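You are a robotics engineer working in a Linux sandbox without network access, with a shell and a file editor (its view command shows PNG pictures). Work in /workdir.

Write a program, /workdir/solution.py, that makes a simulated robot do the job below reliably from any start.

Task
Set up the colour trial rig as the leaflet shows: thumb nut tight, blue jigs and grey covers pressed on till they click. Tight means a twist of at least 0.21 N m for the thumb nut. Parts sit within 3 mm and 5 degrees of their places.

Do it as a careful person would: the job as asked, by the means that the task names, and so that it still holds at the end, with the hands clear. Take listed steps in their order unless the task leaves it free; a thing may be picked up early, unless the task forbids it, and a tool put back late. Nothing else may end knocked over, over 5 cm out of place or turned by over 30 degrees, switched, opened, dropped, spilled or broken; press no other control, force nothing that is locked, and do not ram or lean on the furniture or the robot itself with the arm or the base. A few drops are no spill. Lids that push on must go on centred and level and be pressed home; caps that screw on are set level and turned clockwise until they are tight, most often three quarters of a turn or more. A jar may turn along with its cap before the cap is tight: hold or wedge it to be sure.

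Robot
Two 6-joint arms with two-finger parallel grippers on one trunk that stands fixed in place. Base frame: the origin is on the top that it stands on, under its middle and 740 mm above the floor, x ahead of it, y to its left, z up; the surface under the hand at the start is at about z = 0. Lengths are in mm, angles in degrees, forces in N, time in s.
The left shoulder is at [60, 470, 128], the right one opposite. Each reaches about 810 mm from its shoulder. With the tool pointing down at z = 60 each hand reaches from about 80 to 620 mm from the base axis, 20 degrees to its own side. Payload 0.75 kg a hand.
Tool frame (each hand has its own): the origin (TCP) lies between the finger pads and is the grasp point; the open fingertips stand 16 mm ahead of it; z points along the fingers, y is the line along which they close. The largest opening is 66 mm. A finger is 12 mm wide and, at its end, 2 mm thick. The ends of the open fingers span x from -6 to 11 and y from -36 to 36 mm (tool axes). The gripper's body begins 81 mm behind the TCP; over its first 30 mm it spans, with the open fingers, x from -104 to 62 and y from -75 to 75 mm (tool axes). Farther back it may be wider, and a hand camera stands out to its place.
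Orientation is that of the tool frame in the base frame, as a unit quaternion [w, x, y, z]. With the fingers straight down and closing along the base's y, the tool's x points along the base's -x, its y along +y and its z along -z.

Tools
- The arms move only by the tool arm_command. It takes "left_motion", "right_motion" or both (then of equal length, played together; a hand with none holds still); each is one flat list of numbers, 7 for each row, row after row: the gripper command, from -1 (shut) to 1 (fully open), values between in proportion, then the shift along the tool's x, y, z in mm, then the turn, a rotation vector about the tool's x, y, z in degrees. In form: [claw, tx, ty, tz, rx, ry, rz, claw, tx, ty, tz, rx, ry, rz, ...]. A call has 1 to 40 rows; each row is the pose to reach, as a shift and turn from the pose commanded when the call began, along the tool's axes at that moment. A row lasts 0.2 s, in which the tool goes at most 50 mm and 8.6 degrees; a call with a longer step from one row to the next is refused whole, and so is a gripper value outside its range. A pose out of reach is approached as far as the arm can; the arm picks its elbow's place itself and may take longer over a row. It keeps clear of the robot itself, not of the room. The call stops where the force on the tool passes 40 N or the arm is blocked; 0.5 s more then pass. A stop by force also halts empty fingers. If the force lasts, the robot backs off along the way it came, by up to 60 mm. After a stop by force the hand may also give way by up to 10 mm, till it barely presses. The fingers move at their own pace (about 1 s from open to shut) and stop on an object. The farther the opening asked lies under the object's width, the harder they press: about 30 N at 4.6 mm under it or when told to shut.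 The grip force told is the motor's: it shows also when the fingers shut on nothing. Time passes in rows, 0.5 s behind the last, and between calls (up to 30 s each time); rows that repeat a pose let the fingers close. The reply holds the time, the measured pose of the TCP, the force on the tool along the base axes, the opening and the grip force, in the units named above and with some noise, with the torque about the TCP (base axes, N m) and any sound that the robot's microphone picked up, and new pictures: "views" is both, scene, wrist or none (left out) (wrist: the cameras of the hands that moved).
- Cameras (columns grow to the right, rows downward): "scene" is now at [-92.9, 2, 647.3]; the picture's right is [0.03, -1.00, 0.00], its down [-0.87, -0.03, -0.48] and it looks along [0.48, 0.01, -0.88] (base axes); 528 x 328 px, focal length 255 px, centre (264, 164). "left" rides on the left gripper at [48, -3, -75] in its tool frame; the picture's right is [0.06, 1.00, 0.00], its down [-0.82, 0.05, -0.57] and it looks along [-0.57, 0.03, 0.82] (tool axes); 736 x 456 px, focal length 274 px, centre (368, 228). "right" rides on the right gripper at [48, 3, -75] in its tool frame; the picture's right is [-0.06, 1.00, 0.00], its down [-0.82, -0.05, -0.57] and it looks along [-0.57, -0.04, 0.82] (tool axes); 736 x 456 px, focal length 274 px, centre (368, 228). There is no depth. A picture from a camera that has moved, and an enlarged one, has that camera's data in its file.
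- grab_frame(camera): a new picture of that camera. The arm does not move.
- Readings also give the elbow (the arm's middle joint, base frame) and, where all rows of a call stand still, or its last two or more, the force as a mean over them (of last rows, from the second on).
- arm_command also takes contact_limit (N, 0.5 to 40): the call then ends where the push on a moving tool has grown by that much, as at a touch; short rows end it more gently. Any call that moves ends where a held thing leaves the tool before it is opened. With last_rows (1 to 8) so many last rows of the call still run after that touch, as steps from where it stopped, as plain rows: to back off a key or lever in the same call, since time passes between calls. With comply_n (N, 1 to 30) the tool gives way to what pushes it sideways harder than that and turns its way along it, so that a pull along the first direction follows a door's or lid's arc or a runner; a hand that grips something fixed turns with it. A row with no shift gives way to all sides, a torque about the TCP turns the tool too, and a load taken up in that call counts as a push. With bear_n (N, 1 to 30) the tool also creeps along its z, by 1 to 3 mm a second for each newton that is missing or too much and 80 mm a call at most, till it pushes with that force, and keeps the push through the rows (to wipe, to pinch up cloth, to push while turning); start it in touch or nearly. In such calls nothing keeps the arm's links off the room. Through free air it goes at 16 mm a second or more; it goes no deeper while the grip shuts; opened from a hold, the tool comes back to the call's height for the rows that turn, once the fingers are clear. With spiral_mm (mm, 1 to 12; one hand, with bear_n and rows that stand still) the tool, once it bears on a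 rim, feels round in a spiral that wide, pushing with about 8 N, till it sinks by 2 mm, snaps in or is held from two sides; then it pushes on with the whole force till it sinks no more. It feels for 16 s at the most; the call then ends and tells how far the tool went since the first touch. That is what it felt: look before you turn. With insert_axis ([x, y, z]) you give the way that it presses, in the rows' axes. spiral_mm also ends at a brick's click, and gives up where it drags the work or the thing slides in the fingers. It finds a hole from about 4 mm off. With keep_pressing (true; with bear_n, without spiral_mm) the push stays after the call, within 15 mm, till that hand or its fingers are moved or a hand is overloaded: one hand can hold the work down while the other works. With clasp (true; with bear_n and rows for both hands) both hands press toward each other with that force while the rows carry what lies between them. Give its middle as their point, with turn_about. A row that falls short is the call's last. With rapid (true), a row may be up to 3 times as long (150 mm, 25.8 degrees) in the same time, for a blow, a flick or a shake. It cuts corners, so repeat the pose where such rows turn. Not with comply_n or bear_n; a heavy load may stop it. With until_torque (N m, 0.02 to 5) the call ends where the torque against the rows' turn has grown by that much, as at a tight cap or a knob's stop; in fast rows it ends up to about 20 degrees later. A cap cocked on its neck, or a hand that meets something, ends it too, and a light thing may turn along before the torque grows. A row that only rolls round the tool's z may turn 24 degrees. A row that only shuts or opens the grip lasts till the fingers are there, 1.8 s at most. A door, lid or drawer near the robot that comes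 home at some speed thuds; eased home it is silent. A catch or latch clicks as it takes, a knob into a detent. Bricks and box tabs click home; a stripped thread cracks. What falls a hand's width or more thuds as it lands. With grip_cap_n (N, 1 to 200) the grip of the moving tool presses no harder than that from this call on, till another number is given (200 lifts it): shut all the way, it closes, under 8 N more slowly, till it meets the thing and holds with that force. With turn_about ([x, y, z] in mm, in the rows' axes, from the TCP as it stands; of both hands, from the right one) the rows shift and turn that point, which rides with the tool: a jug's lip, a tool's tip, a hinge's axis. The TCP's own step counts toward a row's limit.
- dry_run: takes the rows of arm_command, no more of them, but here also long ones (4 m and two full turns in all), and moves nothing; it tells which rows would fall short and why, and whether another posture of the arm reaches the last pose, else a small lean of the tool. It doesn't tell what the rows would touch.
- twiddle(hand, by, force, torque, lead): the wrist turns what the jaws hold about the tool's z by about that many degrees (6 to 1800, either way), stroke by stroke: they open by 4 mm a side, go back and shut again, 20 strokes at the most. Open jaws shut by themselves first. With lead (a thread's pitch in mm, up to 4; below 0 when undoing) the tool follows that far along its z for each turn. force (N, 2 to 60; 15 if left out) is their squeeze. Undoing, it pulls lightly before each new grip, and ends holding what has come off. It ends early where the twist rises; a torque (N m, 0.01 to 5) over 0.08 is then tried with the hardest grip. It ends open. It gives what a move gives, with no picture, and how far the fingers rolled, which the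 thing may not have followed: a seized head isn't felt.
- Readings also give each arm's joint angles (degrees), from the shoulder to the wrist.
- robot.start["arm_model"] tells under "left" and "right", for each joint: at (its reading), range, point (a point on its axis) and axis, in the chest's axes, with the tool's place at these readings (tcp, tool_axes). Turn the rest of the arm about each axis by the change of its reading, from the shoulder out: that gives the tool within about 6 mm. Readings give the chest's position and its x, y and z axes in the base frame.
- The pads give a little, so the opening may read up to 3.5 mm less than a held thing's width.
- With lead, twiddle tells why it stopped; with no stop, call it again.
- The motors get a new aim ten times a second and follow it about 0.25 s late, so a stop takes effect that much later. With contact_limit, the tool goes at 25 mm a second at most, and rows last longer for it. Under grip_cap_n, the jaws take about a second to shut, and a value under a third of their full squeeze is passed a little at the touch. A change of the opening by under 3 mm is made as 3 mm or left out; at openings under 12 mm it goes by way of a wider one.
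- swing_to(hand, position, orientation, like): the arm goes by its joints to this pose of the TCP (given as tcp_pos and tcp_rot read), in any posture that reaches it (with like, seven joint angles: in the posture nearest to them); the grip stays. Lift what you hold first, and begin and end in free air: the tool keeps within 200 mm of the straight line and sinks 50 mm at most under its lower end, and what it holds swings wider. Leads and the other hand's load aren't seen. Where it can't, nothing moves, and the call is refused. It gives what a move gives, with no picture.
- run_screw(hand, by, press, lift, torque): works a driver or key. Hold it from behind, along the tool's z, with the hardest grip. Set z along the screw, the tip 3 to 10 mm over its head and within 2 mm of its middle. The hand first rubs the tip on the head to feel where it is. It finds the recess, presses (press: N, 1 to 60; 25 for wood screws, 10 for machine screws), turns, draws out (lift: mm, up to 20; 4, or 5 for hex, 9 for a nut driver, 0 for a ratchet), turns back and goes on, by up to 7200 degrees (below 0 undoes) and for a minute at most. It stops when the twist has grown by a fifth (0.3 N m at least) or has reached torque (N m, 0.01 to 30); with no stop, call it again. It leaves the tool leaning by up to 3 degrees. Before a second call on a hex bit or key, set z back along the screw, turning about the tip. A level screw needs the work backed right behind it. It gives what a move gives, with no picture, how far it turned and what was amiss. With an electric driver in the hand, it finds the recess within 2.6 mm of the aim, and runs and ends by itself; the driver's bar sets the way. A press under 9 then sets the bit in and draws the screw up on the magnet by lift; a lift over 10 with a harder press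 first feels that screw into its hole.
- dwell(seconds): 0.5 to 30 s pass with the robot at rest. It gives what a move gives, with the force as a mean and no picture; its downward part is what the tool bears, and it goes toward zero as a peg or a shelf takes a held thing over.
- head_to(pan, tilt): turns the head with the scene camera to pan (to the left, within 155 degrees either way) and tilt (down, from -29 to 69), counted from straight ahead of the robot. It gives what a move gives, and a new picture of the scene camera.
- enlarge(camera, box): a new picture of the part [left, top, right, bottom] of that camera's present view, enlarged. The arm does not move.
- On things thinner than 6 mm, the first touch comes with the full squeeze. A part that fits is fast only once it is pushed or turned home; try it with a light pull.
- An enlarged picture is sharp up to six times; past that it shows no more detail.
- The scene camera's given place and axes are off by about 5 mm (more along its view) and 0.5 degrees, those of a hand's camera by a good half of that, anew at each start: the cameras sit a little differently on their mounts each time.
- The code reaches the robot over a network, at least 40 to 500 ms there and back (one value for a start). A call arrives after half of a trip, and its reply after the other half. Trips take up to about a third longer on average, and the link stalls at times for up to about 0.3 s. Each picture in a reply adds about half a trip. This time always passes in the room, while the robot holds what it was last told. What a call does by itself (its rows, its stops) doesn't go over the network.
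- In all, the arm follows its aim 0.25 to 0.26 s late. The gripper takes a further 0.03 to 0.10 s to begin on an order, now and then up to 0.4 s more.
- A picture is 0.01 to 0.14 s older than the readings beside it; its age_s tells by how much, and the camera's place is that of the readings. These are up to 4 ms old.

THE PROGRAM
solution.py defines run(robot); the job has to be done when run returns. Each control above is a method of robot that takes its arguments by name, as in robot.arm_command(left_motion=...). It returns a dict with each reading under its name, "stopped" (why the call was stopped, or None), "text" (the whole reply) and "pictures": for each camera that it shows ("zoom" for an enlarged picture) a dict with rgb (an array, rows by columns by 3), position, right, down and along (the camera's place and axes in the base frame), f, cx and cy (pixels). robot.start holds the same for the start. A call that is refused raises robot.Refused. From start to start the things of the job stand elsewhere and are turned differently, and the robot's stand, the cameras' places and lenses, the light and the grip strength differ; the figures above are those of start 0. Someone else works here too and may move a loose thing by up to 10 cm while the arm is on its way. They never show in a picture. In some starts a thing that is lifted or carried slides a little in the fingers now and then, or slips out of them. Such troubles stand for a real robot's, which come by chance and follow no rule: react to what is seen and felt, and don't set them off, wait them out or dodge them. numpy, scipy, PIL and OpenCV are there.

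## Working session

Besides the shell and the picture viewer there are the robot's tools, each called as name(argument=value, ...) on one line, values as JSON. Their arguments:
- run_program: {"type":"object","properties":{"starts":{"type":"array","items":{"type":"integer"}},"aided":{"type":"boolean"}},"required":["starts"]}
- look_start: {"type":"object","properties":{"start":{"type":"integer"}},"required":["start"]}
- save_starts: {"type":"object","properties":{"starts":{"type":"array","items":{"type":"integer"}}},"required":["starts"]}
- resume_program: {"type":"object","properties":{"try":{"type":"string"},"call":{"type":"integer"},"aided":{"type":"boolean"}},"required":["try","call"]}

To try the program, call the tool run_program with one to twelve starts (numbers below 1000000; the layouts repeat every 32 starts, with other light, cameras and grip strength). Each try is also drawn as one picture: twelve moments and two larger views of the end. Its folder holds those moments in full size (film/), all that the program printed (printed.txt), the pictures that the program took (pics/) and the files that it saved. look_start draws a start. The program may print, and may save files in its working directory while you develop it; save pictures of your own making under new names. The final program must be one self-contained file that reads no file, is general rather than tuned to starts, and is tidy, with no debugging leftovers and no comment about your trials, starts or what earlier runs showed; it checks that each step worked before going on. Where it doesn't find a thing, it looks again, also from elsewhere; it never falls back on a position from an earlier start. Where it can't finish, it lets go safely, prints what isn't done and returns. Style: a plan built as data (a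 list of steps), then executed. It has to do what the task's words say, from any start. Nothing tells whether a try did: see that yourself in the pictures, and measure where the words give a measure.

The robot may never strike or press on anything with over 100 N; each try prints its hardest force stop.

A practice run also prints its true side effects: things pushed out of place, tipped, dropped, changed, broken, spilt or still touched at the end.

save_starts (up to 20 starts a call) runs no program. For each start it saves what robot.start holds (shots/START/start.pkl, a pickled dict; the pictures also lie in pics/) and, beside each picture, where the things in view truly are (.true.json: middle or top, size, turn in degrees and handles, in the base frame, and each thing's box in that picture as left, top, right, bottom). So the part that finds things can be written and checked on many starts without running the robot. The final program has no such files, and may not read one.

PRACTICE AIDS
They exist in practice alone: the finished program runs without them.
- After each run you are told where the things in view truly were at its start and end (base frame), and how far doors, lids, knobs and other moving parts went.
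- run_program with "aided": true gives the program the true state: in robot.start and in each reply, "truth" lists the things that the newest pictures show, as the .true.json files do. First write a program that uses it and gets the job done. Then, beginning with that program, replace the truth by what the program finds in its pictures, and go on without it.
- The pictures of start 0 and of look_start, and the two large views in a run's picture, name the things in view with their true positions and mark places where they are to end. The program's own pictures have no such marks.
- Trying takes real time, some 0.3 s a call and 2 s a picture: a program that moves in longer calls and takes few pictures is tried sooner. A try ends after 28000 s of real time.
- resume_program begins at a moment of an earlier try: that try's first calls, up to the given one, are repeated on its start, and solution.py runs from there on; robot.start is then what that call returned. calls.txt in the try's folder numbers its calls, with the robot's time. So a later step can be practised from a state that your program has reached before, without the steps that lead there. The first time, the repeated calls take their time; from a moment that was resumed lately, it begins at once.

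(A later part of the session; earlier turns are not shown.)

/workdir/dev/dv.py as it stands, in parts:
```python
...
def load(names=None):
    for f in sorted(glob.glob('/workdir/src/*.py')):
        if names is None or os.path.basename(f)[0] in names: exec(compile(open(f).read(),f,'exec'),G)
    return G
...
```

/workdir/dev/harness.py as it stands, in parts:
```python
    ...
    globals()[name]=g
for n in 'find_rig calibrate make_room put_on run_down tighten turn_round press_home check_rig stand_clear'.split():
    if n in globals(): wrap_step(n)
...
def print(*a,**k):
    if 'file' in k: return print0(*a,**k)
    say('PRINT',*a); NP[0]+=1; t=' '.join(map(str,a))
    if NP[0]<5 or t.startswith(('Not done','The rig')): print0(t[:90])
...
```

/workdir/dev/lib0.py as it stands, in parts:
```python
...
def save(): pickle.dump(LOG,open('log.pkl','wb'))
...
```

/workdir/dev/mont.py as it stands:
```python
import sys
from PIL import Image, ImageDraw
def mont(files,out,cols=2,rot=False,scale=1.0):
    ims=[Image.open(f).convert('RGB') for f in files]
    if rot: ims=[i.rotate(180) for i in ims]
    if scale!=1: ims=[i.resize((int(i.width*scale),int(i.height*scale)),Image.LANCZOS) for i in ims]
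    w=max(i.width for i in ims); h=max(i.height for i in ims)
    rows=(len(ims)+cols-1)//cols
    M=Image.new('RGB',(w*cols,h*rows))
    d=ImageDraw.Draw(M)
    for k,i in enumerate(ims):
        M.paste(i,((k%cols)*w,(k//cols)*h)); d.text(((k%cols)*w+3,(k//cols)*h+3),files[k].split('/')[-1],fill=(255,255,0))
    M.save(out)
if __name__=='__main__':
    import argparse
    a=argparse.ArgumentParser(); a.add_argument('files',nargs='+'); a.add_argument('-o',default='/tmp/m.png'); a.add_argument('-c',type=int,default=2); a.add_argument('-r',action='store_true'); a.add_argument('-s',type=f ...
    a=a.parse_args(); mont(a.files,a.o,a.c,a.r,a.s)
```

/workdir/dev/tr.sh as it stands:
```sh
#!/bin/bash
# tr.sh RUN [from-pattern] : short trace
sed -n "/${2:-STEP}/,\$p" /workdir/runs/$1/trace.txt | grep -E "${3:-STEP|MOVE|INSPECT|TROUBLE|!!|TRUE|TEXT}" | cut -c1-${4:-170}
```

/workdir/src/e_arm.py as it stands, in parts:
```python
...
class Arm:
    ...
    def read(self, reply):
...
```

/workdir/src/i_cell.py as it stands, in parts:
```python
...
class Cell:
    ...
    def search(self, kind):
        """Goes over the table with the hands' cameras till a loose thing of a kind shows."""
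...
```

View /tmp/m.png

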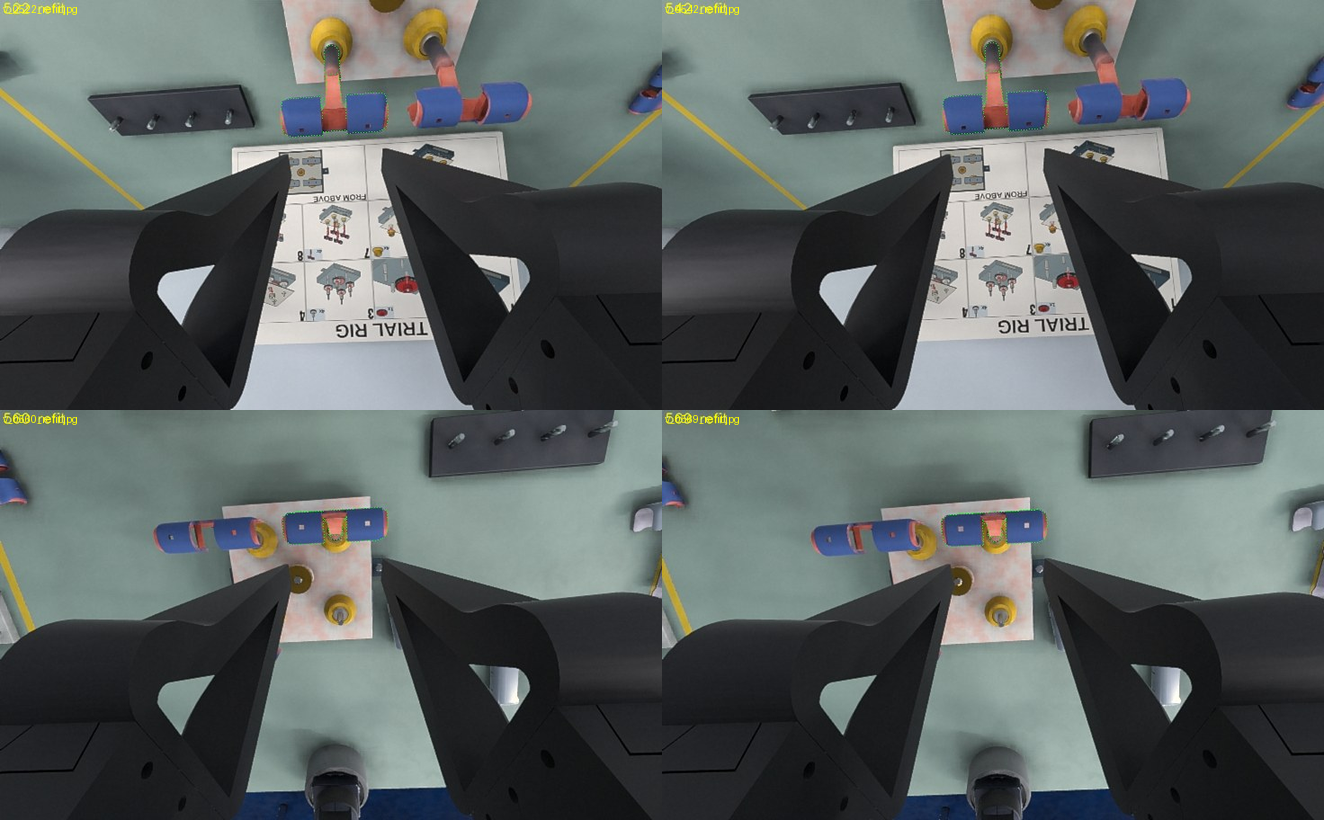

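```bash
cd /workdir; cat > dev/press.py <<'E'
import re,sys,glob
for run in sorted(glob.glob('/workdir/runs/%s*'%sys.argv[1])):
    L=open(run+'/trace.txt').read().split('\n'); step=None; rows=[]; print(run.split('/')[-1])
    for k,l in enumerate(L):
        if 'STEP' in l:
            if rows: print('  ',step,' '.join(rows[:1]+rows[1:][-1:]),'n=%d'%len(rows),'SNAP' if snap else '-')
            step=re.sub(r'.*STEP | cpu.*','',l); rows=[]; snap=False
        if 'snap' in l and '!!' in l:
            snap=True
            if 'press' not in step: print('  ',step,'SNAP without press')
        m=re.search(r'(\w) n=.*err \[(.*?)\].*F \[(.*?)\].*\(0, 0, (-\d+)',l)
        if m: rows.append('%s%s:e[%s]F%s'%(m[1],m[4],' '.join(m[2].split()),m[3].split()[-1]))
E
python3 dev/press.py 028 | sed 's/press_home //'
```

```text
028_start0
   far left jig l-5:e[-0.5 -0.1 -0.]F17. l-17:e[-3.4 0.9 -1.2]F19. n=5 SNAP
   near left jig l-5:e[0.1 1.4 -0.5]F7. l-14:e[0.4 0.8 -1.8]F16. n=4 SNAP
   far right jig r-5:e[-5.2 1.4 -3.6]F3. r-41:e[-46.7 9.9 -71.4]F-3. n=13 -
   far right jig r-5:e[-4.2 0.6 -1.4]F6. r-11:e[-4.7 0.6 -2.]F13. n=3 SNAP
   near right jig r-5:e[-0.3 -1.4 -0.4]F2. r-23:e[-0. -0.7 -2.5]F19. n=7 SNAP
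   far left cover l-5:e[-2.2 0.7 2.2]F1. l-8:e[-4.3 0.1 -2.7]F7. n=2 SNAP
028_start1
028_start2
   far left jig l-5:e[-1.6 -0.3 0.6]F11. l-17:e[-4.3 0.7 -1.]F26. n=5 SNAP
   near left jig l-5:e[-0.3 -0.6 -0.4]F13. l-14:e[-0.4 -0.4 -1.2]F13. n=4 SNAP
   far right jig r-5:e[-3. 1.3 -2.5]F10. r-11:e[-4.4 0.8 -3.5]F11. n=3 SNAP
   near right jig r-5:e[-0.3 -1. -0.4]F4. r-11:e[-0.2 -1.2 -2.2]F11. n=3 SNAP
   far left cover l-5:e[-1.5 0. -1.2]F15. n=1 SNAP
   put_on near left cover SNAP without press
028_start3
   far left jig l-5:e[-1.7 -0.8 -0.4]F16. l-17:e[-3. -0. -1.6]F18. n=5 SNAP
   near left jig l-5:e[-0.4 0.5 -0.2]F6. l-17:e[-0.3 0.7 -1.7]F17. n=5 SNAP
   far right jig r-5:e[-6.4 1.4 -2.7]F3. r-41:e[-46. 10.8 -72.]F-3. n=13 -
   far right jig r-5:e[-5.1 0.9 -1.7]F12. r-14:e[-7.5 0.3 -2.4]F16. n=4 SNAP
   near right jig r-5:e[-0.1 -0.6 0.5]F6. r-17:e[-0. 0.1 -0.8]F21. n=5 SNAP
   far left cover l-5:e[-2.2 -1. -2.6]F15. n=1 SNAP
028_start4
   far left jig l-5:e[-2.9 0.6 1.]F7. l-14:e[-3.1 0.7 -0.5]F23. n=4 SNAP
   near left jig l-5:e[-0.3 0.7 0.5]F8. l-17:e[-0.1 0.7 -0.8]F19. n=5 SNAP
   far right jig r-5:e[-5. 1.2 -10.]F3. r-41:e[-47.4 10.5 -71.9]F-2. n=13 -
   far right jig r-5:e[-5.1 1.6 -0.9]F7. r-11:e[-5.5 1.2 -1.7]F16. n=3 SNAP
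   near right jig r-5:e[-0.5 -0.5 -0.2]F6. r-14:e[-0.4 -0.1 -1.4]F14. n=4 SNAP
   far left cover l-5:e[-2.8 0.7 -1.7]F7. n=1 SNAP
028_start5
028_start6
   far left jig r-5:e[-2.2 0.5 -1.5]F14. n=1 SNAP
   near left jig r-5:e[-0.3 -0.5 -0.3]F7. r-11:e[-0. -0.3 -1.6]F12. n=3 SNAP
   far right jig r-5:e[-0.6 -0.3 -0.1]F8. r-17:e[0.2 -0.1 -1.1]F18. n=5 SNAP
   near right jig r-5:e[-1. -0.7 -0.8]F6. r-26:e[-1.1 -0.4 -1.8]F24. n=8 SNAP
   put_on far left cover SNAP without press
   near left cover r-5:e[-0.2 -1.1 0.]F3. r-8:e[0.2 -0.1 -2.8]F5. n=2 SNAP
   far right cover r-5:e[-0.9 -0.2 -2.1]F5. r-8:e[-0.8 -0.2 -3.1]F5. n=2 SNAP
   near right cover r-5:e[-0.2 0.2 -2.9]F8. n=1 SNAP
028_start7
   far left jig l-5:e[-2.1 -0.4 0.6]F7. l-8:e[-1.5 0.1 -0.5]F13. n=2 SNAP
   near left jig l-5:e[-0.4 0.5 0.]F3. l-17:e[-0.2 0.2 -0.9]F17. n=5 SNAP
   far right jig r-5:e[-5.5 1.3 -9.9]F3. r-41:e[-45.9 10. -72.2]F-3. n=13 -
   far right jig r-5:e[-4.6 0.4 -2.2]F5. r-14:e[-5.9 0.6 -3.2]F19. n=4 SNAP
   near right jig r-5:e[-0.1 -0.6 -1.3]F8. r-20:e[-0.5 -0.6 -2.5]F18. n=6 SNAP
   put_on far left cover SNAP without press
```

```bash
cd /workdir; dev/tr.sh 028_start5 "STEP put_on thumb nut" "STEP|INSPECT|TROUBLE|!!|refit|drift" 150 | head -70
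```

```text
[209] STEP put_on thumb nut cpu 67
[220]  drift [ 0.7  -0.56  0.87 -0.17 -0.16 -0.01]
[222]  drift [ 0.6  -0.53  0.67 -0.15 -0.04  0.03]
[230]  drift [ 0.76 -0.64  0.77 -0.19 -0.17  0.06]
[230]  refit thumb nut 0.78 n=100 (332.3 -28.4 83.3 | tilt 0.3 yaw -60.3) moved [-0.1  0.5 -2.4]
[230] INSPECT thumb nut [-0.6  0.8  7.2  0.1  0.1  0. ] [([338.0, -30.0, 89.0], 133.0, 0)]
[230] STEP run_down thumb nut cpu 69
[233]  drift [ 0.72 -1.49  0.37 -0.5  -0.5   0.04]
[233]  refit thumb nut 0.86 n=107 (332.4 -29.0 84.6 | tilt 0.7 yaw -0.4) moved [-0.  -0.   1.7]
[233] INSPECT thumb nut [ 0.   0.7  8.9 -0.2  0.3  0. ] [([338.0, -30.0, 89.0], 133.0, 0)]
[274]    !! arm_command stopped in row 29 (right hand): the torque grew by the amount asked; the commanded pose is now the measured one {'stopped in r
[277]  drift [ 0.2  -0.28  0.29 -0.32 -0.57 -0.15]
[277]  refit thumb nut 0.80 n=107 (331.1 -28.8 77.8 | tilt 0.8 yaw -0.6) moved [-1.4  0.1  1.6]
[277] INSPECT thumb nut [-0.8 -0.1  2.1  0.1  0.  -0. ] [([338.0, -30.0, 82.0], 139.0, 0)]
[277] STEP tighten thumb nut cpu 70
[279]  drift [ 0.47 -1.31  0.18 -0.56 -0.25  0.  ]
[279]  refit thumb nut 0.78 n=102 (332.5 -28.6 77.9 | tilt 0.6 yaw -0.4) moved [0.9 0.5 0.4]
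[279] INSPECT thumb nut [-0.   0.8  2.4 -0.1  0.2  0. ] [([338.0, -30.0, 82.0], 139.0, 0)]
[299]  drift [ 0.17 -1.48  0.1  -0.33 -0.2  -0.05]
[299]  refit thumb nut 0.75 n=104 (332.8 -28.8 78.5 | tilt 0.3 yaw -0.5) moved [ 0.4 -0.8  0.8]
[299] INSPECT thumb nut [ 0.5  1.1  3.  -0.1  0.4  0. ] [([338.0, -30.0, 82.0], 136.0, 0)]
[299] TROUBLE the thumb nut is not tight @ [('tighten', 1961)]
[315] STEP run_down thumb nut cpu 75
[317]  drift [ 0.57 -1.4   0.37 -0.46 -0.37 -0.02]
[317]  refit thumb nut 0.73 n=103 (332.9 -28.4 78.7 | tilt 0.4 yaw -0.4) moved [ 0.  -0.5  0.3]
[317] INSPECT thumb nut [ 0.4  1.2  3.   0.   0.3 -0. ] [([338.0, -30.0, 82.0], 136.0, 0)]
[322]    !! arm_command stopped in row 5 (right hand): the torque grew by the amount asked; the commanded pose is now the measured one {'stopped in ro
[325]  drift [ 0.51 -1.39  0.28 -0.7  -0.32 -0.08]
[325]  refit thumb nut 0.76 n=107 (332.8 -28.8 78.0 | tilt 0.9 yaw -0.5) moved [0.3 0.1 0.8]
[325] INSPECT thumb nut [ 0.4  0.5  2.4  0.1 -0.2  0. ] [([338.0, -30.0, 82.0], 136.0, 0)]
[325] STEP tighten thumb nut cpu 76
[327]  drift [ 0.47 -1.32  0.03 -0.65 -0.35  0.03]
[327]  refit thumb nut 0.75 n=102 (333.0 -28.3 78.7 | tilt 0.9 yaw -0.4) moved [0.2 0.2 0.9]
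[327] INSPECT thumb nut [ 0.6  1.   3.3  0.1 -0.1  0. ] [([338.0, -30.0, 82.0], 136.0, 0)]
[345]  drift [ 0.36 -1.08  0.19 -0.31 -0.24 -0.01]
[345]  refit thumb nut 0.75 n=107 (333.3 -28.4 79.3 | tilt 0.4 yaw -0.4) moved [ 0.4 -0.5  0.6]
[345] INSPECT thumb nut [ 0.9  1.2  3.7 -0.1  0.2  0. ] [([338.0, -30.0, 82.0], 136.0, 0)]
[345] TROUBLE the thumb nut is not tight @ [('tighten', 1961)]
[361] STEP run_down thumb nut cpu 80
[363]  drift [ 0.83 -1.44  0.42 -0.5  -0.46  0.04]
[363]  refit thumb nut 0.77 n=104 (333.5 -28.2 79.6 | tilt 0.8 yaw -0.4) moved [ 0.1 -0.5  0.5]
[363] INSPECT thumb nut [ 0.8  1.4  3.8 -0.3  0.4  0. ] [([338.0, -30.0, 82.0], 136.0, 0)]
[368]    !! arm_command stopped in row 5 (right hand): the torque grew by the amount asked; the commanded pose is now the measured one {'stopped in ro
[371]  drift [ 0.31 -1.32  0.26 -0.59 -0.38 -0.1 ]
[371]  refit thumb nut 0.76 n=107 (333.0 -28.8 78.7 | tilt 0.8 yaw -0.5) moved [0.6 0.1 0.6]
[371] INSPECT thumb nut [ 0.8  0.6  3.  -0.1  0.   0. ] [([338.0, -30.0, 82.0], 136.0, 0)]
[371] TROUBLE the thumb nut is not down @ [('run_down', 1947)]
[387] STEP run_down thumb nut cpu 86
[389]  drift [ 0.66 -1.37  0.31 -0.74 -0.49  0.09]
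[389]  refit thumb nut 0.76 n=104 (333.4 -28.2 79.5 | tilt 1.1 yaw -0.3) moved [0.1 0.2 1. ]
[389] INSPECT thumb nut [ 1.   1.   3.8 -0.3  0.2  0. ] [([338.0, -30.0, 82.0], 136.0, 0)]
[396]    !! arm_command stopped in row 5 (right hand): the torque grew by the amount asked; the commanded pose is now the measured one {'stopped in ro
[399]  drift [ 0.56 -1.4  -0.07 -0.66 -0.32 -0.09]
[399]  refit thumb nut 0.77 n=107 (333.3 -28.7 78.7 | tilt 0.8 yaw -0.5) moved [0.9 0.3 0.7]
[399] INSPECT thumb nut [ 0.8  0.7  3.4 -0.2  0.2  0. ] [([338.0, -30.0, 82.0], 136.0, 0)]
[399] TROUBLE the thumb nut is not down @ [('run_down', 1947)]
[415] STEP run_down thumb nut cpu 91
[417]  drift [ 0.66 -1.05  0.24 -0.69 -0.46  0.04]
[417]  refit thumb nut 0.74 n=103 (333.4 -27.9 79.7 | tilt 1.0 yaw -0.4) moved [0.2 0.4 0.9]
[417] INSPECT thumb nut [ 1.   1.1  4.1 -0.4  0.5  0. ] [([338.0, -30.0, 82.0], 136.0, 0)]
[422]    !! arm_command stopped in row 4 (right hand): the torque grew by the amount asked; the commanded pose is now the measured one {'stopped in ro
[425]  drift [ 0.45 -1.31  0.43 -0.53 -0.31 -0.03]
[425]  refit thumb nut 0.76 n=105 (333.1 -28.6 78.7 | tilt 1.0 yaw -0.4) moved [0.5 0.3 0.4]
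[425] INSPECT thumb nut [ 0.6  0.8  2.9 -0.1 -0.3 -0. ] [([338.0, -30.0, 82.0], 136.0, 0)]
[425] TROUBLE the thumb nut is not down @ [('run_down', 1947)]
[441] STEP run_down thumb nut cpu 96
[443]  drift [ 0.54 -1.25  0.46 -0.52 -0.42  0.04]
[443]  refit thumb nut 0.79 n=104 (333.2 -28.2 79.3 | tilt 1.0 yaw -0.4) moved [ 0.1 -0.1  1.1]
[443] INSPECT thumb nut [ 0.8  1.3  3.5 -0.1 -0.2 -0. ] [([338.0, -30.0, 82.0], 136.0, 0)]
[448]    !! arm_command stopped in row 5 (right hand): the torque grew by the amount asked; the commanded pose is now the measured one {'stopped in ro
```

```bash
cd /workdir; for s in 0 2 3 4 6 7; do echo == $s; sed -n '/STEP run_down/,/STEP put_on far left cone/p' runs/028_start$s/trace.txt | grep -E "STEP|INSPECT|TROUBLE|!!" | cut -c1-130; done
```

```text
== 0
[216] STEP run_down thumb nut cpu 56
[218] INSPECT thumb nut [ 0.1 -0.1  7.8  0.1 -0.1  0. ] [([338.0, 20.0, 89.0], 103.0, 0)]
[261]    !! arm_command stopped in row 39 (left hand): the torque grew by the amount asked; the commanded pose is now the measured
[264] INSPECT thumb nut [ 0.6  0.2  1.2 -0.1  0.1  0. ] [([338.0, 20.0, 82.0], 49.0, 0)]
[264] STEP tighten thumb nut cpu 57
[266] INSPECT thumb nut [ 0.3 -0.2  0.8  0.1  0.2 -0. ] [([338.0, 20.0, 82.0], 49.0, 0)]
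[279] INSPECT thumb nut [ 0.2 -0.2  0.4 -0.   0.   0. ] [([338.0, 20.0, 82.0], 46.0, 0)]
[279] STEP put_on far left cone cpu 57
== 2
[207] STEP run_down thumb nut cpu 53
[209] INSPECT thumb nut [-0.3 -0.6  9.7  0.2  0.  -0. ] [([338.0, 20.0, 89.0], 84.0, 0)]
[250]    !! arm_command stopped in row 30 (left hand): the torque grew by the amount asked; the commanded pose is now the measured
[253] INSPECT thumb nut [-0.3  1.   2.7 -0.6 -0.  -0. ] [([338.0, 20.0, 82.0], 90.0, 0)]
[253] TROUBLE the thumb nut is not down @ [('run_down', 1947)]
[269] STEP run_down thumb nut cpu 60
[271] INSPECT thumb nut [-0.4 -0.5  2.3 -0.1  0.1  0. ] [([338.0, 20.0, 82.0], 90.0, 0)]
[279]    !! arm_command stopped in row 5 (left hand): the torque grew by the amount asked; the commanded pose is now the measured 
[282] INSPECT thumb nut [-0.3 -0.5  2.2  0.1  0.  -0. ] [([338.0, 20.0, 82.0], 90.0, 0)]
[282] STEP tighten thumb nut cpu 60
[284] INSPECT thumb nut [-0.3 -0.7  2.6  0.  -0.1  0. ] [([338.0, 20.0, 82.0], 90.0, 0)]
[303] INSPECT thumb nut [-0.5 -0.7  2.4 -0.1 -0.1 -0. ] [([338.0, 20.0, 82.0], 88.0, 0)]
[303] STEP put_on far left cone cpu 61
== 3
[208] STEP run_down thumb nut cpu 53
[210] INSPECT thumb nut [-0.1 -0.   7.5 -0.1 -0.  -0. ] [([338.0, 20.0, 89.0], -72.0, 0)]
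[251]    !! arm_command stopped in row 31 (left hand): the torque grew by the amount asked; the commanded pose is now the measured
[254] INSPECT thumb nut [-0.2  0.6  0.5 -0.2  0.   0. ] [([338.0, 20.0, 82.0], -65.0, 0)]
[254] STEP tighten thumb nut cpu 54
[256] INSPECT thumb nut [-0.3  0.1  0.4  0.   0.1 -0. ] [([338.0, 20.0, 82.0], -65.0, 0)]
[271] INSPECT thumb nut [-0.5  0.1  0.1  0.1  0.1 -0. ] [([338.0, 20.0, 82.0], -68.0, 0)]
[271] STEP put_on far left cone cpu 55
== 4
[258] STEP run_down thumb nut cpu 58
[261] INSPECT thumb nut [ 0.2 -0.7  9.   0.2  0.  -0. ] [([338.0, 20.0, 89.0], -62.0, 0)]
[306]    !! arm_command stopped in row 35 (left hand): the torque grew by the amount asked; the commanded pose is now the measured
[309] INSPECT thumb nut [ 0.5  0.8  2.3 -0.2  0.   0. ] [([338.0, 20.0, 82.0], -93.0, 0)]
[309] STEP tighten thumb nut cpu 60
[311] INSPECT thumb nut [ 0.3 -0.8  1.8  0.1  0.  -0. ] [([338.0, 20.0, 82.0], -93.0, 0)]
[332] INSPECT thumb nut [ 0.1 -1.   2.2  0.1  0.1 -0. ] [([338.0, 20.0, 82.0], -97.0, 0)]
[332] STEP put_on far left cone cpu 60
== 6
[210] STEP run_down thumb nut cpu 51
[212] INSPECT thumb nut [ 0.5  0.6  8.8 -0.4  0.4  0. ] [([338.0, -80.0, 89.0], 158.0, 0)]
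[253]    !! arm_command stopped in row 30 (right hand): the torque grew by the amount asked; the commanded pose is now the measure
[256] INSPECT thumb nut [ 0.   0.2  0.5  0.  -0.2  0. ] [([338.0, -80.0, 82.0], 164.0, 0)]
[256] STEP tighten thumb nut cpu 53
[258] INSPECT thumb nut [ 0.6  0.9  1.6 -0.3  0.2  0. ] [([338.0, -80.0, 82.0], 164.0, 0)]
[268] INSPECT thumb nut [ 0.7  1.   1.6 -0.5  0.6  0. ] [([338.0, -80.0, 82.0], 162.0, 0)]
[268] STEP put_on far left cone cpu 53
== 7
[254] STEP run_down thumb nut cpu 56
[256] INSPECT thumb nut [-0.  -0.5  8.5  0.4  0.1 -0. ] [([338.0, 20.0, 89.0], -22.0, 0)]
[301]    !! arm_command stopped in row 30 (left hand): the torque grew by the amount asked; the commanded pose is now the measured
[304] INSPECT thumb nut [-0.   0.6  1.  -0.1 -0.2 -0. ] [([338.0, 20.0, 82.0], -25.0, 0)]
[304] STEP tighten thumb nut cpu 57
[306] INSPECT thumb nut [-0.1 -0.4  0.7  0.3 -0.1  0. ] [([338.0, 20.0, 82.0], -25.0, 0)]
[318] INSPECT thumb nut [-0.1 -0.6  1.1  0.5 -0.1  0. ] [([338.0, 20.0, 82.0], -26.0, 0)]
[318] STEP put_on far left cone cpu 58
```

```bash
cd /workdir; for s in 2 6 7; do echo == $s; sed -n '/STEP put_on far left cone/,$p' runs/028_start$s/trace.txt | grep -E -B3 "TROUBLE" | grep -vE "^--|drift" | cut -c1-165 | head -60; done
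```

```text
== 2
[307]   l n=5 to [486.1  38.7  40.5] err [-0.2  0.3  0.4] 0.2deg F [-6.  6.  1.] Mz -0.03 w 41.6 
[308]   l n=5 to [489.5  35.3  27.4] err [-0.7 -0.1 -0.3] 0.3deg F [-7.  6.  0.] Mz -0.03 w 41.6 
[309]   open 0.0 -> 0.0  21N moved [ 0.5 -0.6  0.7]
[309] TROUBLE the drip cone was missed @ [('put_on', 1894), ('fetch', 1772), ('carry_out', 1753), ('grip', 1695)]
[717]  refit primed cover 0.89 n=150 (289.6 64.7 150.3 | tilt 0.5 yaw 91.4) moved [ 1.1  1.7 -2.3]
[717] INSPECT near left cover [-2.4 -1.3 -0.3 -0.2  0.5  1. ] [([296.0, 63.0, 169.0], -89.0, 0)]
[717] TROUBLE the near left cover is not in its place @ [('put_on', 1902)]
[739]   l n=5 to [289.1  58.  158.5] err [ 0.2  0.4 -0.1] 0.2deg F [-0. -1.  3.] Mz -0.04 w 42.7 
[740]   l n=5 to [292.6  56.2 145.1] err [-1.1  0.3  0.5] 0.1deg F [-1.  1.  3.] Mz 0.02 w 42.7 
[741]   open 0.0 -> 17.5  29N moved [-0.5  0.9 -3.2]
[741] TROUBLE the primed cover was missed @ [('put_on', 1894), ('fetch', 1772), ('carry_out', 1753), ('grip', 1695)]
[941]   open 42.4 -> 42.3  0N moved [-0.2 -1.  -2. ]
[942]   r n=7 to [150.8 -88.5  75.9] err [-0.2  0.2 -1.1] 0.3deg F [-0.  0. -4.] Mz -0.03 w 42.3 
[943]  stock 0.5s cover 0.89 [150 -90  12] t90 d1.4
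[943] TROUBLE no primed cover could be taken up @ [('put_on', 1894), ('fetch', 1774)]
[1079]  refit primed cover 0.83 n=192 (289.3 63.9 172.8 | tilt 0.4 yaw -90.0) moved [ 0.7  1.  12.6]
[1079] INSPECT near left cover [-1.2 -1.5 22.8  0.1 -0.1 -0.7] [([295.0, 61.0, 193.0], -91.0, 0)]
[1079] TROUBLE the near left cover is not in its place @ [('put_on', 1902)]
[1146]   r n=7 to [147.9 -41.5  77.3] err [ 0.6  1.  -0.7] 0.4deg F [ -2. -12.  -1.] Mz 0.01 w 40.9 
[1147]  stock 0.5s  GONE primed cover
[1147]  stock 0.5s 
[1147] TROUBLE no way to take a primed cover @ [('put_on', 1894), ('fetch', 1771), ('next_move', 1677)]
[1230]   l n=6 to [288.9  65.  201.8] err [ 0.   1.  10.2] 1.4deg F [ 2. -3. 13.] Mz -0.02 w 23.8 
[1231]   l n=3 to [291.4  60.6 212.8] err [0.4 0.3 0.1] 0.2deg F [-4.  7. -2.] Mz -0.01 w 23.8 
[1232]   l n=6 to [291.4  60.6 201.8] err [ 0.8  0.2 10.9] 1.3deg F [ 1. -2. 16.] Mz -0.03 w 23.8 
[1232] TROUBLE the primed cover does not go on @ [('put_on', 1896), ('thread_on', 1864)]
== 6
[589]  refit primed cover 0.87 n=169 (385.2 -35.1 151.4 | tilt 0.8 yaw 90.6) moved [ 0.8  2.6 -5.1]
[589] INSPECT far left cover [-3.1 -0.8 -1.6 -0.2 -0.6  0.8] []
[589] TROUBLE the far left cover is not in its place @ [('put_on', 1902)]
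[628]  refit primed cover 0.85 n=171 (385.6 -35.8 152.3 | tilt 1.2 yaw 90.6) moved [ 1.   1.5 -1.9]
[628] INSPECT far left cover [-2.6 -0.2 -1.1  0.7  0.7  1. ] [([380.0, -37.0, 169.0], -89.0, 0)]
[628] TROUBLE the far left cover is not in its place @ [('put_on', 1902)]
[808]  refit primed cover 0.93 n=175 (301.2 -120.2 150.3 | tilt 0.5 yaw 90.0) moved [ 0.   1.2 -3.9]
[808] INSPECT near right cover [-2.9  0.2 -2.3 -0.   0.4  0.2] []
[808] TROUBLE the near right cover is not in its place @ [('put_on', 1902)]
== 7
[526]   r n=3 to [ 210.7 -350.4   54.6] err [ 1.6 -0.4  0.7] 0.2deg F [ 1. -1.  3.] Mz 0.15 w 26.6 
[527]    !! arm_command None {} OOR
[527]   r n=5 to [ 209.1 -329.7   27.6] err [ 1.3 -6.7  9.7] 0.3deg F [ 2. -1.  3.] Mz 0.12 w 26.6 
[527] TROUBLE the right arm stopped: out of reach @ [('close_in', 1683), ('glide', 751), ('follow', 736), ('send', 685)]
[597]  refit trial jig 0.76 n=130 (382.1 -27.4 79.8 | tilt 0.7 yaw -91.0) moved [-0.1 -0.1  0.5]
[597] INSPECT far right jig [-0.4 -0.8  0.7 -0.1 -0.1 -0.9] [([381.0, -22.0, 131.0], -91.0, 0)]
[597] TROUBLE the far right jig has not clicked @ [('press_home', 2037)]
[737]   l n=15 to [372.2  58.4 259.3] err [ 0.2  0.8 -0.9] 0.3deg F [-5.  8. -5.] Mz -0.04 w 39.5 
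[738]  refit primed cover 0.42 n=92 (382.2 58.4 153.6 | tilt 0.7 yaw -90.5) moved [-2.   0.9  1.1]
[738] TROUBLE the far left cover is not in its place @ [('press_home', 2021), ('inspect', 1882)]
[779]   l n=17 to [372.2  57.8 259.3] err [1.1 1.2 0.8] 0.3deg F [-7. 11. -6.] Mz -0.08 w 38.8 
[780]  refit primed cover 0.42 n=91 (381.9 57.7 153.7 | tilt 0.7 yaw -88.7) moved [-2.3  0.1  1.1]
[780] TROUBLE the far left cover is not in its place @ [('press_home', 2021), ('inspect', 1882)]
[902]   l n=1 to [384.9  56.6 212.4] err [ 0.   0.6 -0.1] 0.2deg F [-4.  6. -4.] Mz 0.02 w 23.6 
[903]   l n=1 to [384.9  56.6 212.4] err [-1.  -1.6  0.2] 0.2deg F [ 1. -1.  1.] Mz 0.00 w 23.6 
[904]   l n=6 to [384.9  56.6 201.4] err [-1.  -1.   6.3] 0.7deg F [ 6. -9.  7.] Mz 0.01 w 23.6 
[904] TROUBLE the primed cover does not go on @ [('put_on', 1896), ('thread_on', 1864)]
[976]  refit primed cover 0.69 n=165 (382.8 54.9 175.9 | tilt 1.2 yaw -92.9) moved [ 0.1 -2.6  1.3]
[976] INSPECT far left cover [ 1.8 -0.9 25.1 -0.5 -0.2 -2.9] [([380.0, 65.0, 193.0], 87.0, 0)]
[976] TROUBLE the far left cover is not in its place @ [('put_on', 1902)]
[1064]   l n=1 to [384.   60.7 209.3] err [-0.3  0.4 -0.9] 0.2deg F [ 6. -5. -0.] Mz -0.05 w 23.6 
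[1065]   l n=1 to [384.   60.7 209.3] err [-0.1 -0.3  0.6] 0.1deg F [ 2. -1. -2.] Mz -0.05 w 23.6 
[1066]   l n=6 to [384.   60.7 198.3] err [ 0.1 -0.7  6.1] 0.8deg F [ 3. -2. 12.] Mz -0.08 w 23.6 
[1066] TROUBLE the primed cover does not go on @ [('put_on', 1896), ('thread_on', 1864)]
[1194]   r n=3 to [384.5  45.7 211.2] err [-0.3  0.1 -2.9] 0.2deg F [-5. -5. -4.] Mz -0.06 w 23.6 
[1195]   r n=1 to [384.5  45.7 211.2] err [ 0.1 -0.   2. ] 0.1deg F [-4. -4. -5.] Mz -0.07 w 23.6 
[1196]   r n=7 to [384.5  45.7 200.2] err [-0.5  1.1  4.8] 0.5deg F [ 8. 10.  4.] Mz 0.08 w 23.6 
[1196] TROUBLE the primed cover does not go on @ [('put_on', 1896), ('thread_on', 1864)]
[1305]   l n=3 to [385.4  55.1 212.1] err [ 1.2  1.2 -0.6] 0.2deg F [-6.  6. -3.] Mz 0.00 w 23.6 
[1306]   l n=1 to [385.4  55.1 212.1] err [ 0.1 -0.   1.4] 0.3deg F [-7.  8. -5.] Mz 0.00 w 23.6 
[1307]   l n=7 to [385.4  55.1 201.1] err [-0.9  0.6  6.4] 0.5deg F [ 7. -7.  6.] Mz -0.04 w 23.6 
[1307] TROUBLE the primed cover does not go on @ [('put_on', 1896), ('thread_on', 1864)]
[1394]   l n=1 to [382.1  58.1 212.8] err [-0.5  0.1  1.1] 0.3deg F [ 1. -1. -2.] Mz 0.04 w 23.6 
[1395]   l n=1 to [382.1  58.1 212.8] err [-0.   0.1 -0.6] 0.3deg F [ 6. -6.  0.] Mz -0.02 w 23.6 
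[1396]   l n=6 to [382.1  58.1 201.8] err [0.4 0.8 5.1] 0.8deg F [ 3. -2.  4.] Mz 0.03 w 23.6 
[1396] TROUBLE the primed cover does not go on @ [('put_on', 1896), ('thread_on', 1864)]
```

```bash
cd /workdir/runs; python3 ../dev/mont.py 028_start2/v_0717_refit.jpg 028_start6/v_0589_refit.jpg 028_start7/v_0738_refit.jpg 028_start2/v_1079_refit.jpg 028_start2/v_0305_stock.jpg 028_start5/v_0299_refit.jpg -c 2 -s 0.95; sed -n '/^\[703\]/,/^\[717\] TROU/p' 028_start2/trace.txt | cut -c1-150; sed -n '/^\[303\] STEP/,/^\[312\]/p' 028_start2/trace.txt | cut -c1-190
```

```text
[703]   r n=4 to [ 335.7 -190.5   45.4] err [-0.2 -0.1 -0.9] 0.5deg F [-1.  0. -4.] Mz -0.11 w 23.8 
[704]   r n=20 to [288.8  59.1 226.1] err [-1.  -2.6  0.7] 0.3deg F [ 7. 12.  4.] Mz 0.06 w 23.8 
[705]  grip 0.75 n=142 change [-0.1 -0.   1.  -0.2 -0.5  0. ]
[705]  refit trial jig 0.88 n=88 (288.9 62.5 79.1 | tilt 0.5 yaw -89.1) moved [ 0.7 -0.1 -0.4]
[706]   r n=3 to [289.7  58.9 217.9] err [-0.8 -0.2  1.2] 0.2deg F [ 1. -0.  2.] Mz 0.04 w 23.8 
[707]  grip 0.69 n=143 change [ 0.2 -0.1  0.  -0.2 -0.4  0.1]
[707]  refit trial jig 0.84 n=86 (288.7 62.6 79.0 | tilt 0.5 yaw -89.3) moved [ 0.6  0.  -0.5]
[708]   r n=1 to [289.5  59.1 217.9] err [-0.3 -0.4 -0.7] 0.3deg F [-4. -9. -4.] Mz -0.01 w 23.8 
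[709]   r n=1 to [289.5  59.1 213.9] err [0.4 0.7 0.8] 0.3deg F [ 6. 12.  3.] Mz 0.03 w 23.8 
[710]   r n=1 to [289.5  59.1 213.9] err [-0.4 -0.8 -0.8] 0.3deg F [4. 7. 1.] Mz -0.06 w 23.8 
[711]   r n=1 to [289.5  59.1 213.9] err [0.1 0.6 3. ] 0.3deg F [-2. -4. -2.] Mz 0.03 w 23.8 
[712]   r n=1 to [289.5  59.1 213.9] err [0.  1.1 1.9] 0.4deg F [2. 3. 3.] Mz 0.02 w 23.8 
[713]   r n=7 to [289.5  59.1 202.9] err [-0.  -0.7 -0.3] 0.4deg F [ 1.  3. -1.] Mz -0.05 w 23.8 
[714]   r n=6 to [289.5  59.1 183.9] err [-0.4 -0.6  0.3] 0.5deg F [0. 2. 3.] Mz 0.04 w 23.8 
[715]   open 39.2 -> 39.5  0N moved [ 0.1  0.2 -2.3]
[716]   r n=7 to [289.8  29.  234.1] err [-0.2 -1.3 -2. ] 0.1deg F [ 2.  1. -3.] Mz -0.06 w 39.5 
[717]  drift [ 0.83 -0.72  0.08 -0.01 -0.15 -0.15]
[717]  refit primed cover 0.89 n=150 (289.6 64.7 150.3 | tilt 0.5 yaw 91.4) moved [ 1.1  1.7 -2.3]
[717] INSPECT near left cover [-2.4 -1.3 -0.3 -0.2  0.5  1. ] [([296.0, 63.0, 169.0], -89.0, 0)]
[717] TROUBLE the near left cover is not in its place @ [('put_on', 1902)]
[303] STEP put_on far left cone cpu 61
[303] MOVE 1.3s drip cone [490.  35.  10.] left final cost 1.7 grasp 4 open 40 40 [46. 36. 66. -0. 58.  1.] [53. 17. 82. -3. 61. 10.]
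[304]   l n=24 to [474.   51.1  84.1] err [-1.3 -1.8  0.5] 0.3deg F [1. 0. 3.] Mz -0.01 w 41.6 
[305]  stock 0.3s cone 0.96 [491  34  10] t0 d1.7
[306]   l n=3 to [477.9  46.9  72.5] err [-0.2 -0.4 -0.7] 0.2deg F [-6.  7.  0.] Mz 0.01 w 41.6 
[307]   l n=5 to [486.1  38.7  40.5] err [-0.2  0.3  0.4] 0.2deg F [-6.  6.  1.] Mz -0.03 w 41.6 
[308]   l n=5 to [489.5  35.3  27.4] err [-0.7 -0.1 -0.3] 0.3deg F [-7.  6.  0.] Mz -0.03 w 41.6 
[309]   open 0.0 -> 0.0  21N moved [ 0.5 -0.6  0.7]
[309] TROUBLE the drip cone was missed @ [('put_on', 1894), ('fetch', 1772), ('carry_out', 1753), ('grip', 1695)]
[309] PRINT Could not put on the far left cone: the drip cone was missed.
[311]   l n=6 to [482.1  42.1  55.9] err [-0.6  0.5 -0.2] 0.2deg F [ 8. -8. -2.] Mz 0.02 w 0.0 
[312]   l n=28 to [200. 520. 300.] err [ 2.1 -0.3 -2.2] 0.3deg F [2. 0. 1.] Mz 0.00 w 0.0 
```

View /tmp/m.png

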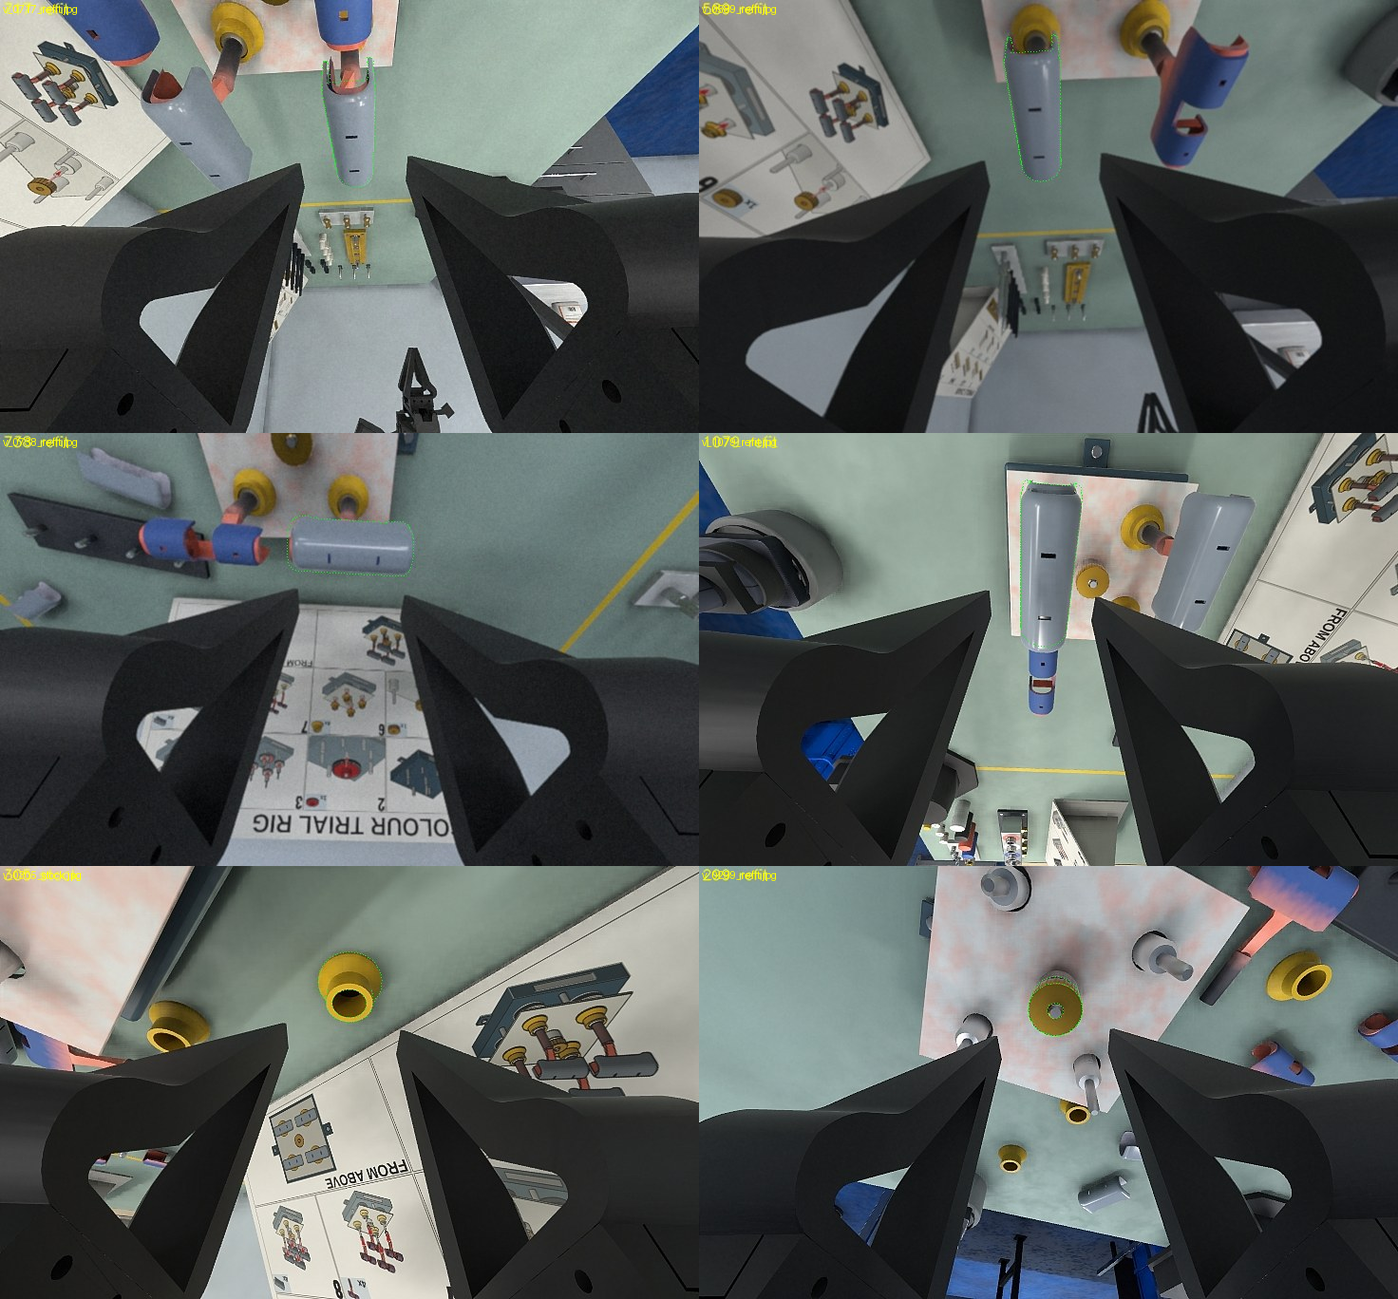

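```bash
cd /workdir/runs; cat 028_start*/trace.txt | grep -o "'heard': '[^']*'" | sort | uniq -c; for s in 0 1 2 3 4 5 6 7; do echo == $s; grep -E -A40 "TROUBLE.*(left the tool|missed|badly)" 028_start$s/trace.txt | grep -E "TROUBLE|stock [0-9]\.[0-9]s.*NEW" | sed -E 's/ @.*//; s/the commanded pose.*//; s/[a-z]+ [0-9.]+ \[[^]]*\] t[0-9]+ d[0-9]\.[0-9];? ?//g' | cut -c1-170 | head -14; done
```

```text
     34 'heard': 'snap'
      4 'heard': 'thud'
== 0
[381] TROUBLE the left arm stopped: stopped in row 5 (left hand): the held thing left the tool; 
[397]  stock 4.4s jig 0.90 [476 427   9] t87 NEW; 
[634] TROUBLE the right arm stopped: stopped in row 16 (right hand): the held thing left the tool; 
[650]  stock 2.4s cover 0.85 [ 326 -215   13] t90 NEW; 
== 1
== 2
[309] TROUBLE the drip cone was missed
[325]  stock 4.8s cone 0.96 [502 114  10] t0 NEW; GONE drip cone
[741] TROUBLE the primed cover was missed
[758]  stock 1.9s cover 0.72 [414  99  13] t90 NEW GONE primed cover
== 3
== 4
[61] TROUBLE the left arm stopped: stopped in row 5 (left hand): the held thing left the tool; 
[77]  stock 6.3s wheel 0.95 [266 176  12] t0 NEW; 
[175] TROUBLE the left arm stopped: stopped in row 7 (left hand): the held thing left the tool; 
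[191]  stock 5.8s spindle 0.80 [380 411  41] t0 NEW
== 5
[86] TROUBLE the left arm stopped: stopped in row 5 (left hand): the held thing left the tool; 
[102]  stock 9.8s spindle 0.87 [157  49  41] t0 NEW; 
== 6
== 7
```

```bash
cd /workdir/runs; dev=../dev; $dev/tr.sh 028_start1 "STEP put_on" "STEP|TROUBLE|MOVE|stock" 200 | head -24; ls 028_start1/v_*stock* | head -20 | tr '\n' ' '; python3 - <<'E'
import glob,json
xs=[]
for f in glob.glob('/workdir/shots/*/pics/*scene.true.json')+glob.glob('/workdir/shots/*/*scene.true.json'):
    d=json.load(open(f)); d=d if isinstance(d,list) else d.get('things',d)
    for t in d:
        if any(k in t['name'] for k in('wheel','spindle','shield','nut','cone','jig','cover')) and 'centre' in t: xs.append((*t['centre'][:2],t['name']))
import numpy as np
P=np.array([x[:2] for x in xs]); print(len(P),P.min(0),P.max(0)); print(sorted(xs)[-6:],sorted(xs)[:4])
E
```

```text
[53] STEP put_on drive wheel cpu 32
[53] MOVE 0.4s drive wheel [172.  92.  12.] left final cost 0.8 grasp 2 open 38 38 [ 74.   4. 113.   0.  53.  -1.] [59. 29. 64. -0. 77. -2.]
[55]  stock 0.3s wheel 0.95 [174  91  12] t0 d2.3
[76] STEP put_on far left spindle cpu 34
[76] MOVE 0.4s wheel spindle [170. 298.  41.] left final cost 0.0 grasp 0 open 32 32 [ 58. -24. 139.  -0.  65.  -2.] [52. 36. 58. -0. 86.  7.]
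[78]  stock 0.4s spindle 0.81 [171 294  40] t0 d4.2
[97] STEP put_on near left spindle cpu 36
[97] MOVE 0.4s wheel spindle [192. 419.  41.] left final cost 0.1 grasp 0 open 32 32 [ 21. -39. 148.  -0.  71.   6.] [61. 25. 76. -1. 79. -0.]
[99]  stock 0.3s spindle 0.76 [193 414  41] t0 d5.6
[117] STEP put_on far right spindle cpu 37
[117] MOVE 0.6s wheel spindle [471. 423.  41.] left final cost 2.1 grasp 4 open 32 32 [ 12.   1. 117. -13.  45.  35.] [57. 35. 61.  1. 64. -4.]
[119]  stock 0.3s spindle 0.79 [468 419  41] t0 d5.6
[139] STEP put_on near right spindle cpu 39
[139] MOVE 0.2s wheel spindle [651. 333.  41.] left final cost 2.8 grasp 6 open 32 32 [12. 27. 82.  2. 41. -4.] [66. 21. 88. -5. 41.  8.]
[141]  stock 0.2s  GONE wheel spindle
[141]  stock 0.2s 
[155]  stock 8.7s cone 0.97 [ 304 -325   10] t0 d0.1; cone 0.96 [495  64  10] t0 d0.1; cone 0.96 [ 136 -317   10] t0 d0.1; cone 0.95 [219 -77  10] t0 d0.1; jig 0.94 [ 278 -160    9] t87 d0.1; shield 0
[157]  stock 0.9s cone 0.94 [494  64  10] t0 d1.2; jig 0.80 [ 444 -193    9] t87 d13.2; nut 0.77 [499 -69   8] t0 d2.2
[160]  stock 2.1s jig 0.96 [ 444 -194   14] t96 d5.5; cover 0.92 [ 328 -216   13] t90 d3.1; jig 0.90 [ 278 -158    9] t87 d1.7; cover 0.88 [ 120 -137   13] t90 d3.0; cone 0.86 [ 305 -322   10] t0 d3.3
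[162]  stock 2.0s jig 0.94 [ 562 -317    9] t87 d3.6; jig 0.94 [ 498 -394    9] t87 d3.5; jig 0.92 [ 443 -195   14] t96 d1.7; cover 0.90 [ 328 -217   13] t90 d1.6; cover 0.00 [ 337 -453   13] t90 d0.0
[164]  stock 2.0s jig 0.95 [ 279 -156    9] t87 d2.0; cover 0.91 [ 248 -430   13] t90 d5.7; cover 0.91 [ 329 -215   13] t90 d3.3; cone 0.89 [ 139 -313   10] t0 d5.4; cover 0.83 [ 339 -448   13] t90 d4
[166]  stock 0.9s cone 0.84 [221 -75  10] t0 d1.6; jig 0.72 [ 279 -157    9] t87 d0.8; cover 0.70 [ 121 -136   13] t90 d1.8
[169]  stock 1.0s cone 0.97 [493  62  10] t0 d1.4; shield 0.95 [373 251  11] t1 d3.3
[171]  stock 0.7s shield 0.85 [374 250  11] t1 d1.8
028_start1/v_0015_stock.jpg 028_start1/v_0053_stock.jpg 028_start1/v_0055_stock.jpg 028_start1/v_0078_stock.jpg 028_start1/v_0099_stock.jpg 028_start1/v_0119_stock.jpg 028_start1/v_0141_stock.jpg 028_start1/v_0155_stock.jpg 028_start1/v_0157_stock.jpg 028_start1/v_0160_stock.jpg 028_start1/v_0162_stock.jpg 028_start1/v_0164_stock.jpg 028_start1/v_0166_stock.jpg 028_start1/v_0169_stock.jpg 028_start1/v_0171_stock.jpg 028_start1/v_0173_stock.jpg 028_start1/v_0189_stock.jpg 028_start1/v_0202_stock.jpg 028_start1/v_0204_stock.jpg 028_start1/v_0207_stock.jpg 608 [  56. -614.] [642. 439.]
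[(635.0, -300.0, 'drip cone'), (638.0, 317.0, 'wheel spindle'), (642.0, -281.0, 'drip cone'), (642.0, 338.0, 'wheel spindle'), (642.0, 338.0, 'wheel spindle'), (642.0, 338.0, 'wheel spindle')] [(56.0, -285.0, 'primed cover'), (60.0, 85.0, 'thumb nut'), (60.0, 85.0, 'thumb nut'), (60.0, 85.0, 'thumb nut')]
```

```bash
cd /workdir/runs; python3 - <<'E'
from PIL import Image
a=Image.open('028_start1/v_0155_stock.jpg').resize((1320,820)); b=Image.open('028_start1/v_0141_stock.jpg')
M=Image.new('RGB',(1320,820+456)); M.paste(a,(0,0)); M.paste(b,(0,820)); M.save('/tmp/m.png')
E
```

```text
(no output)
```

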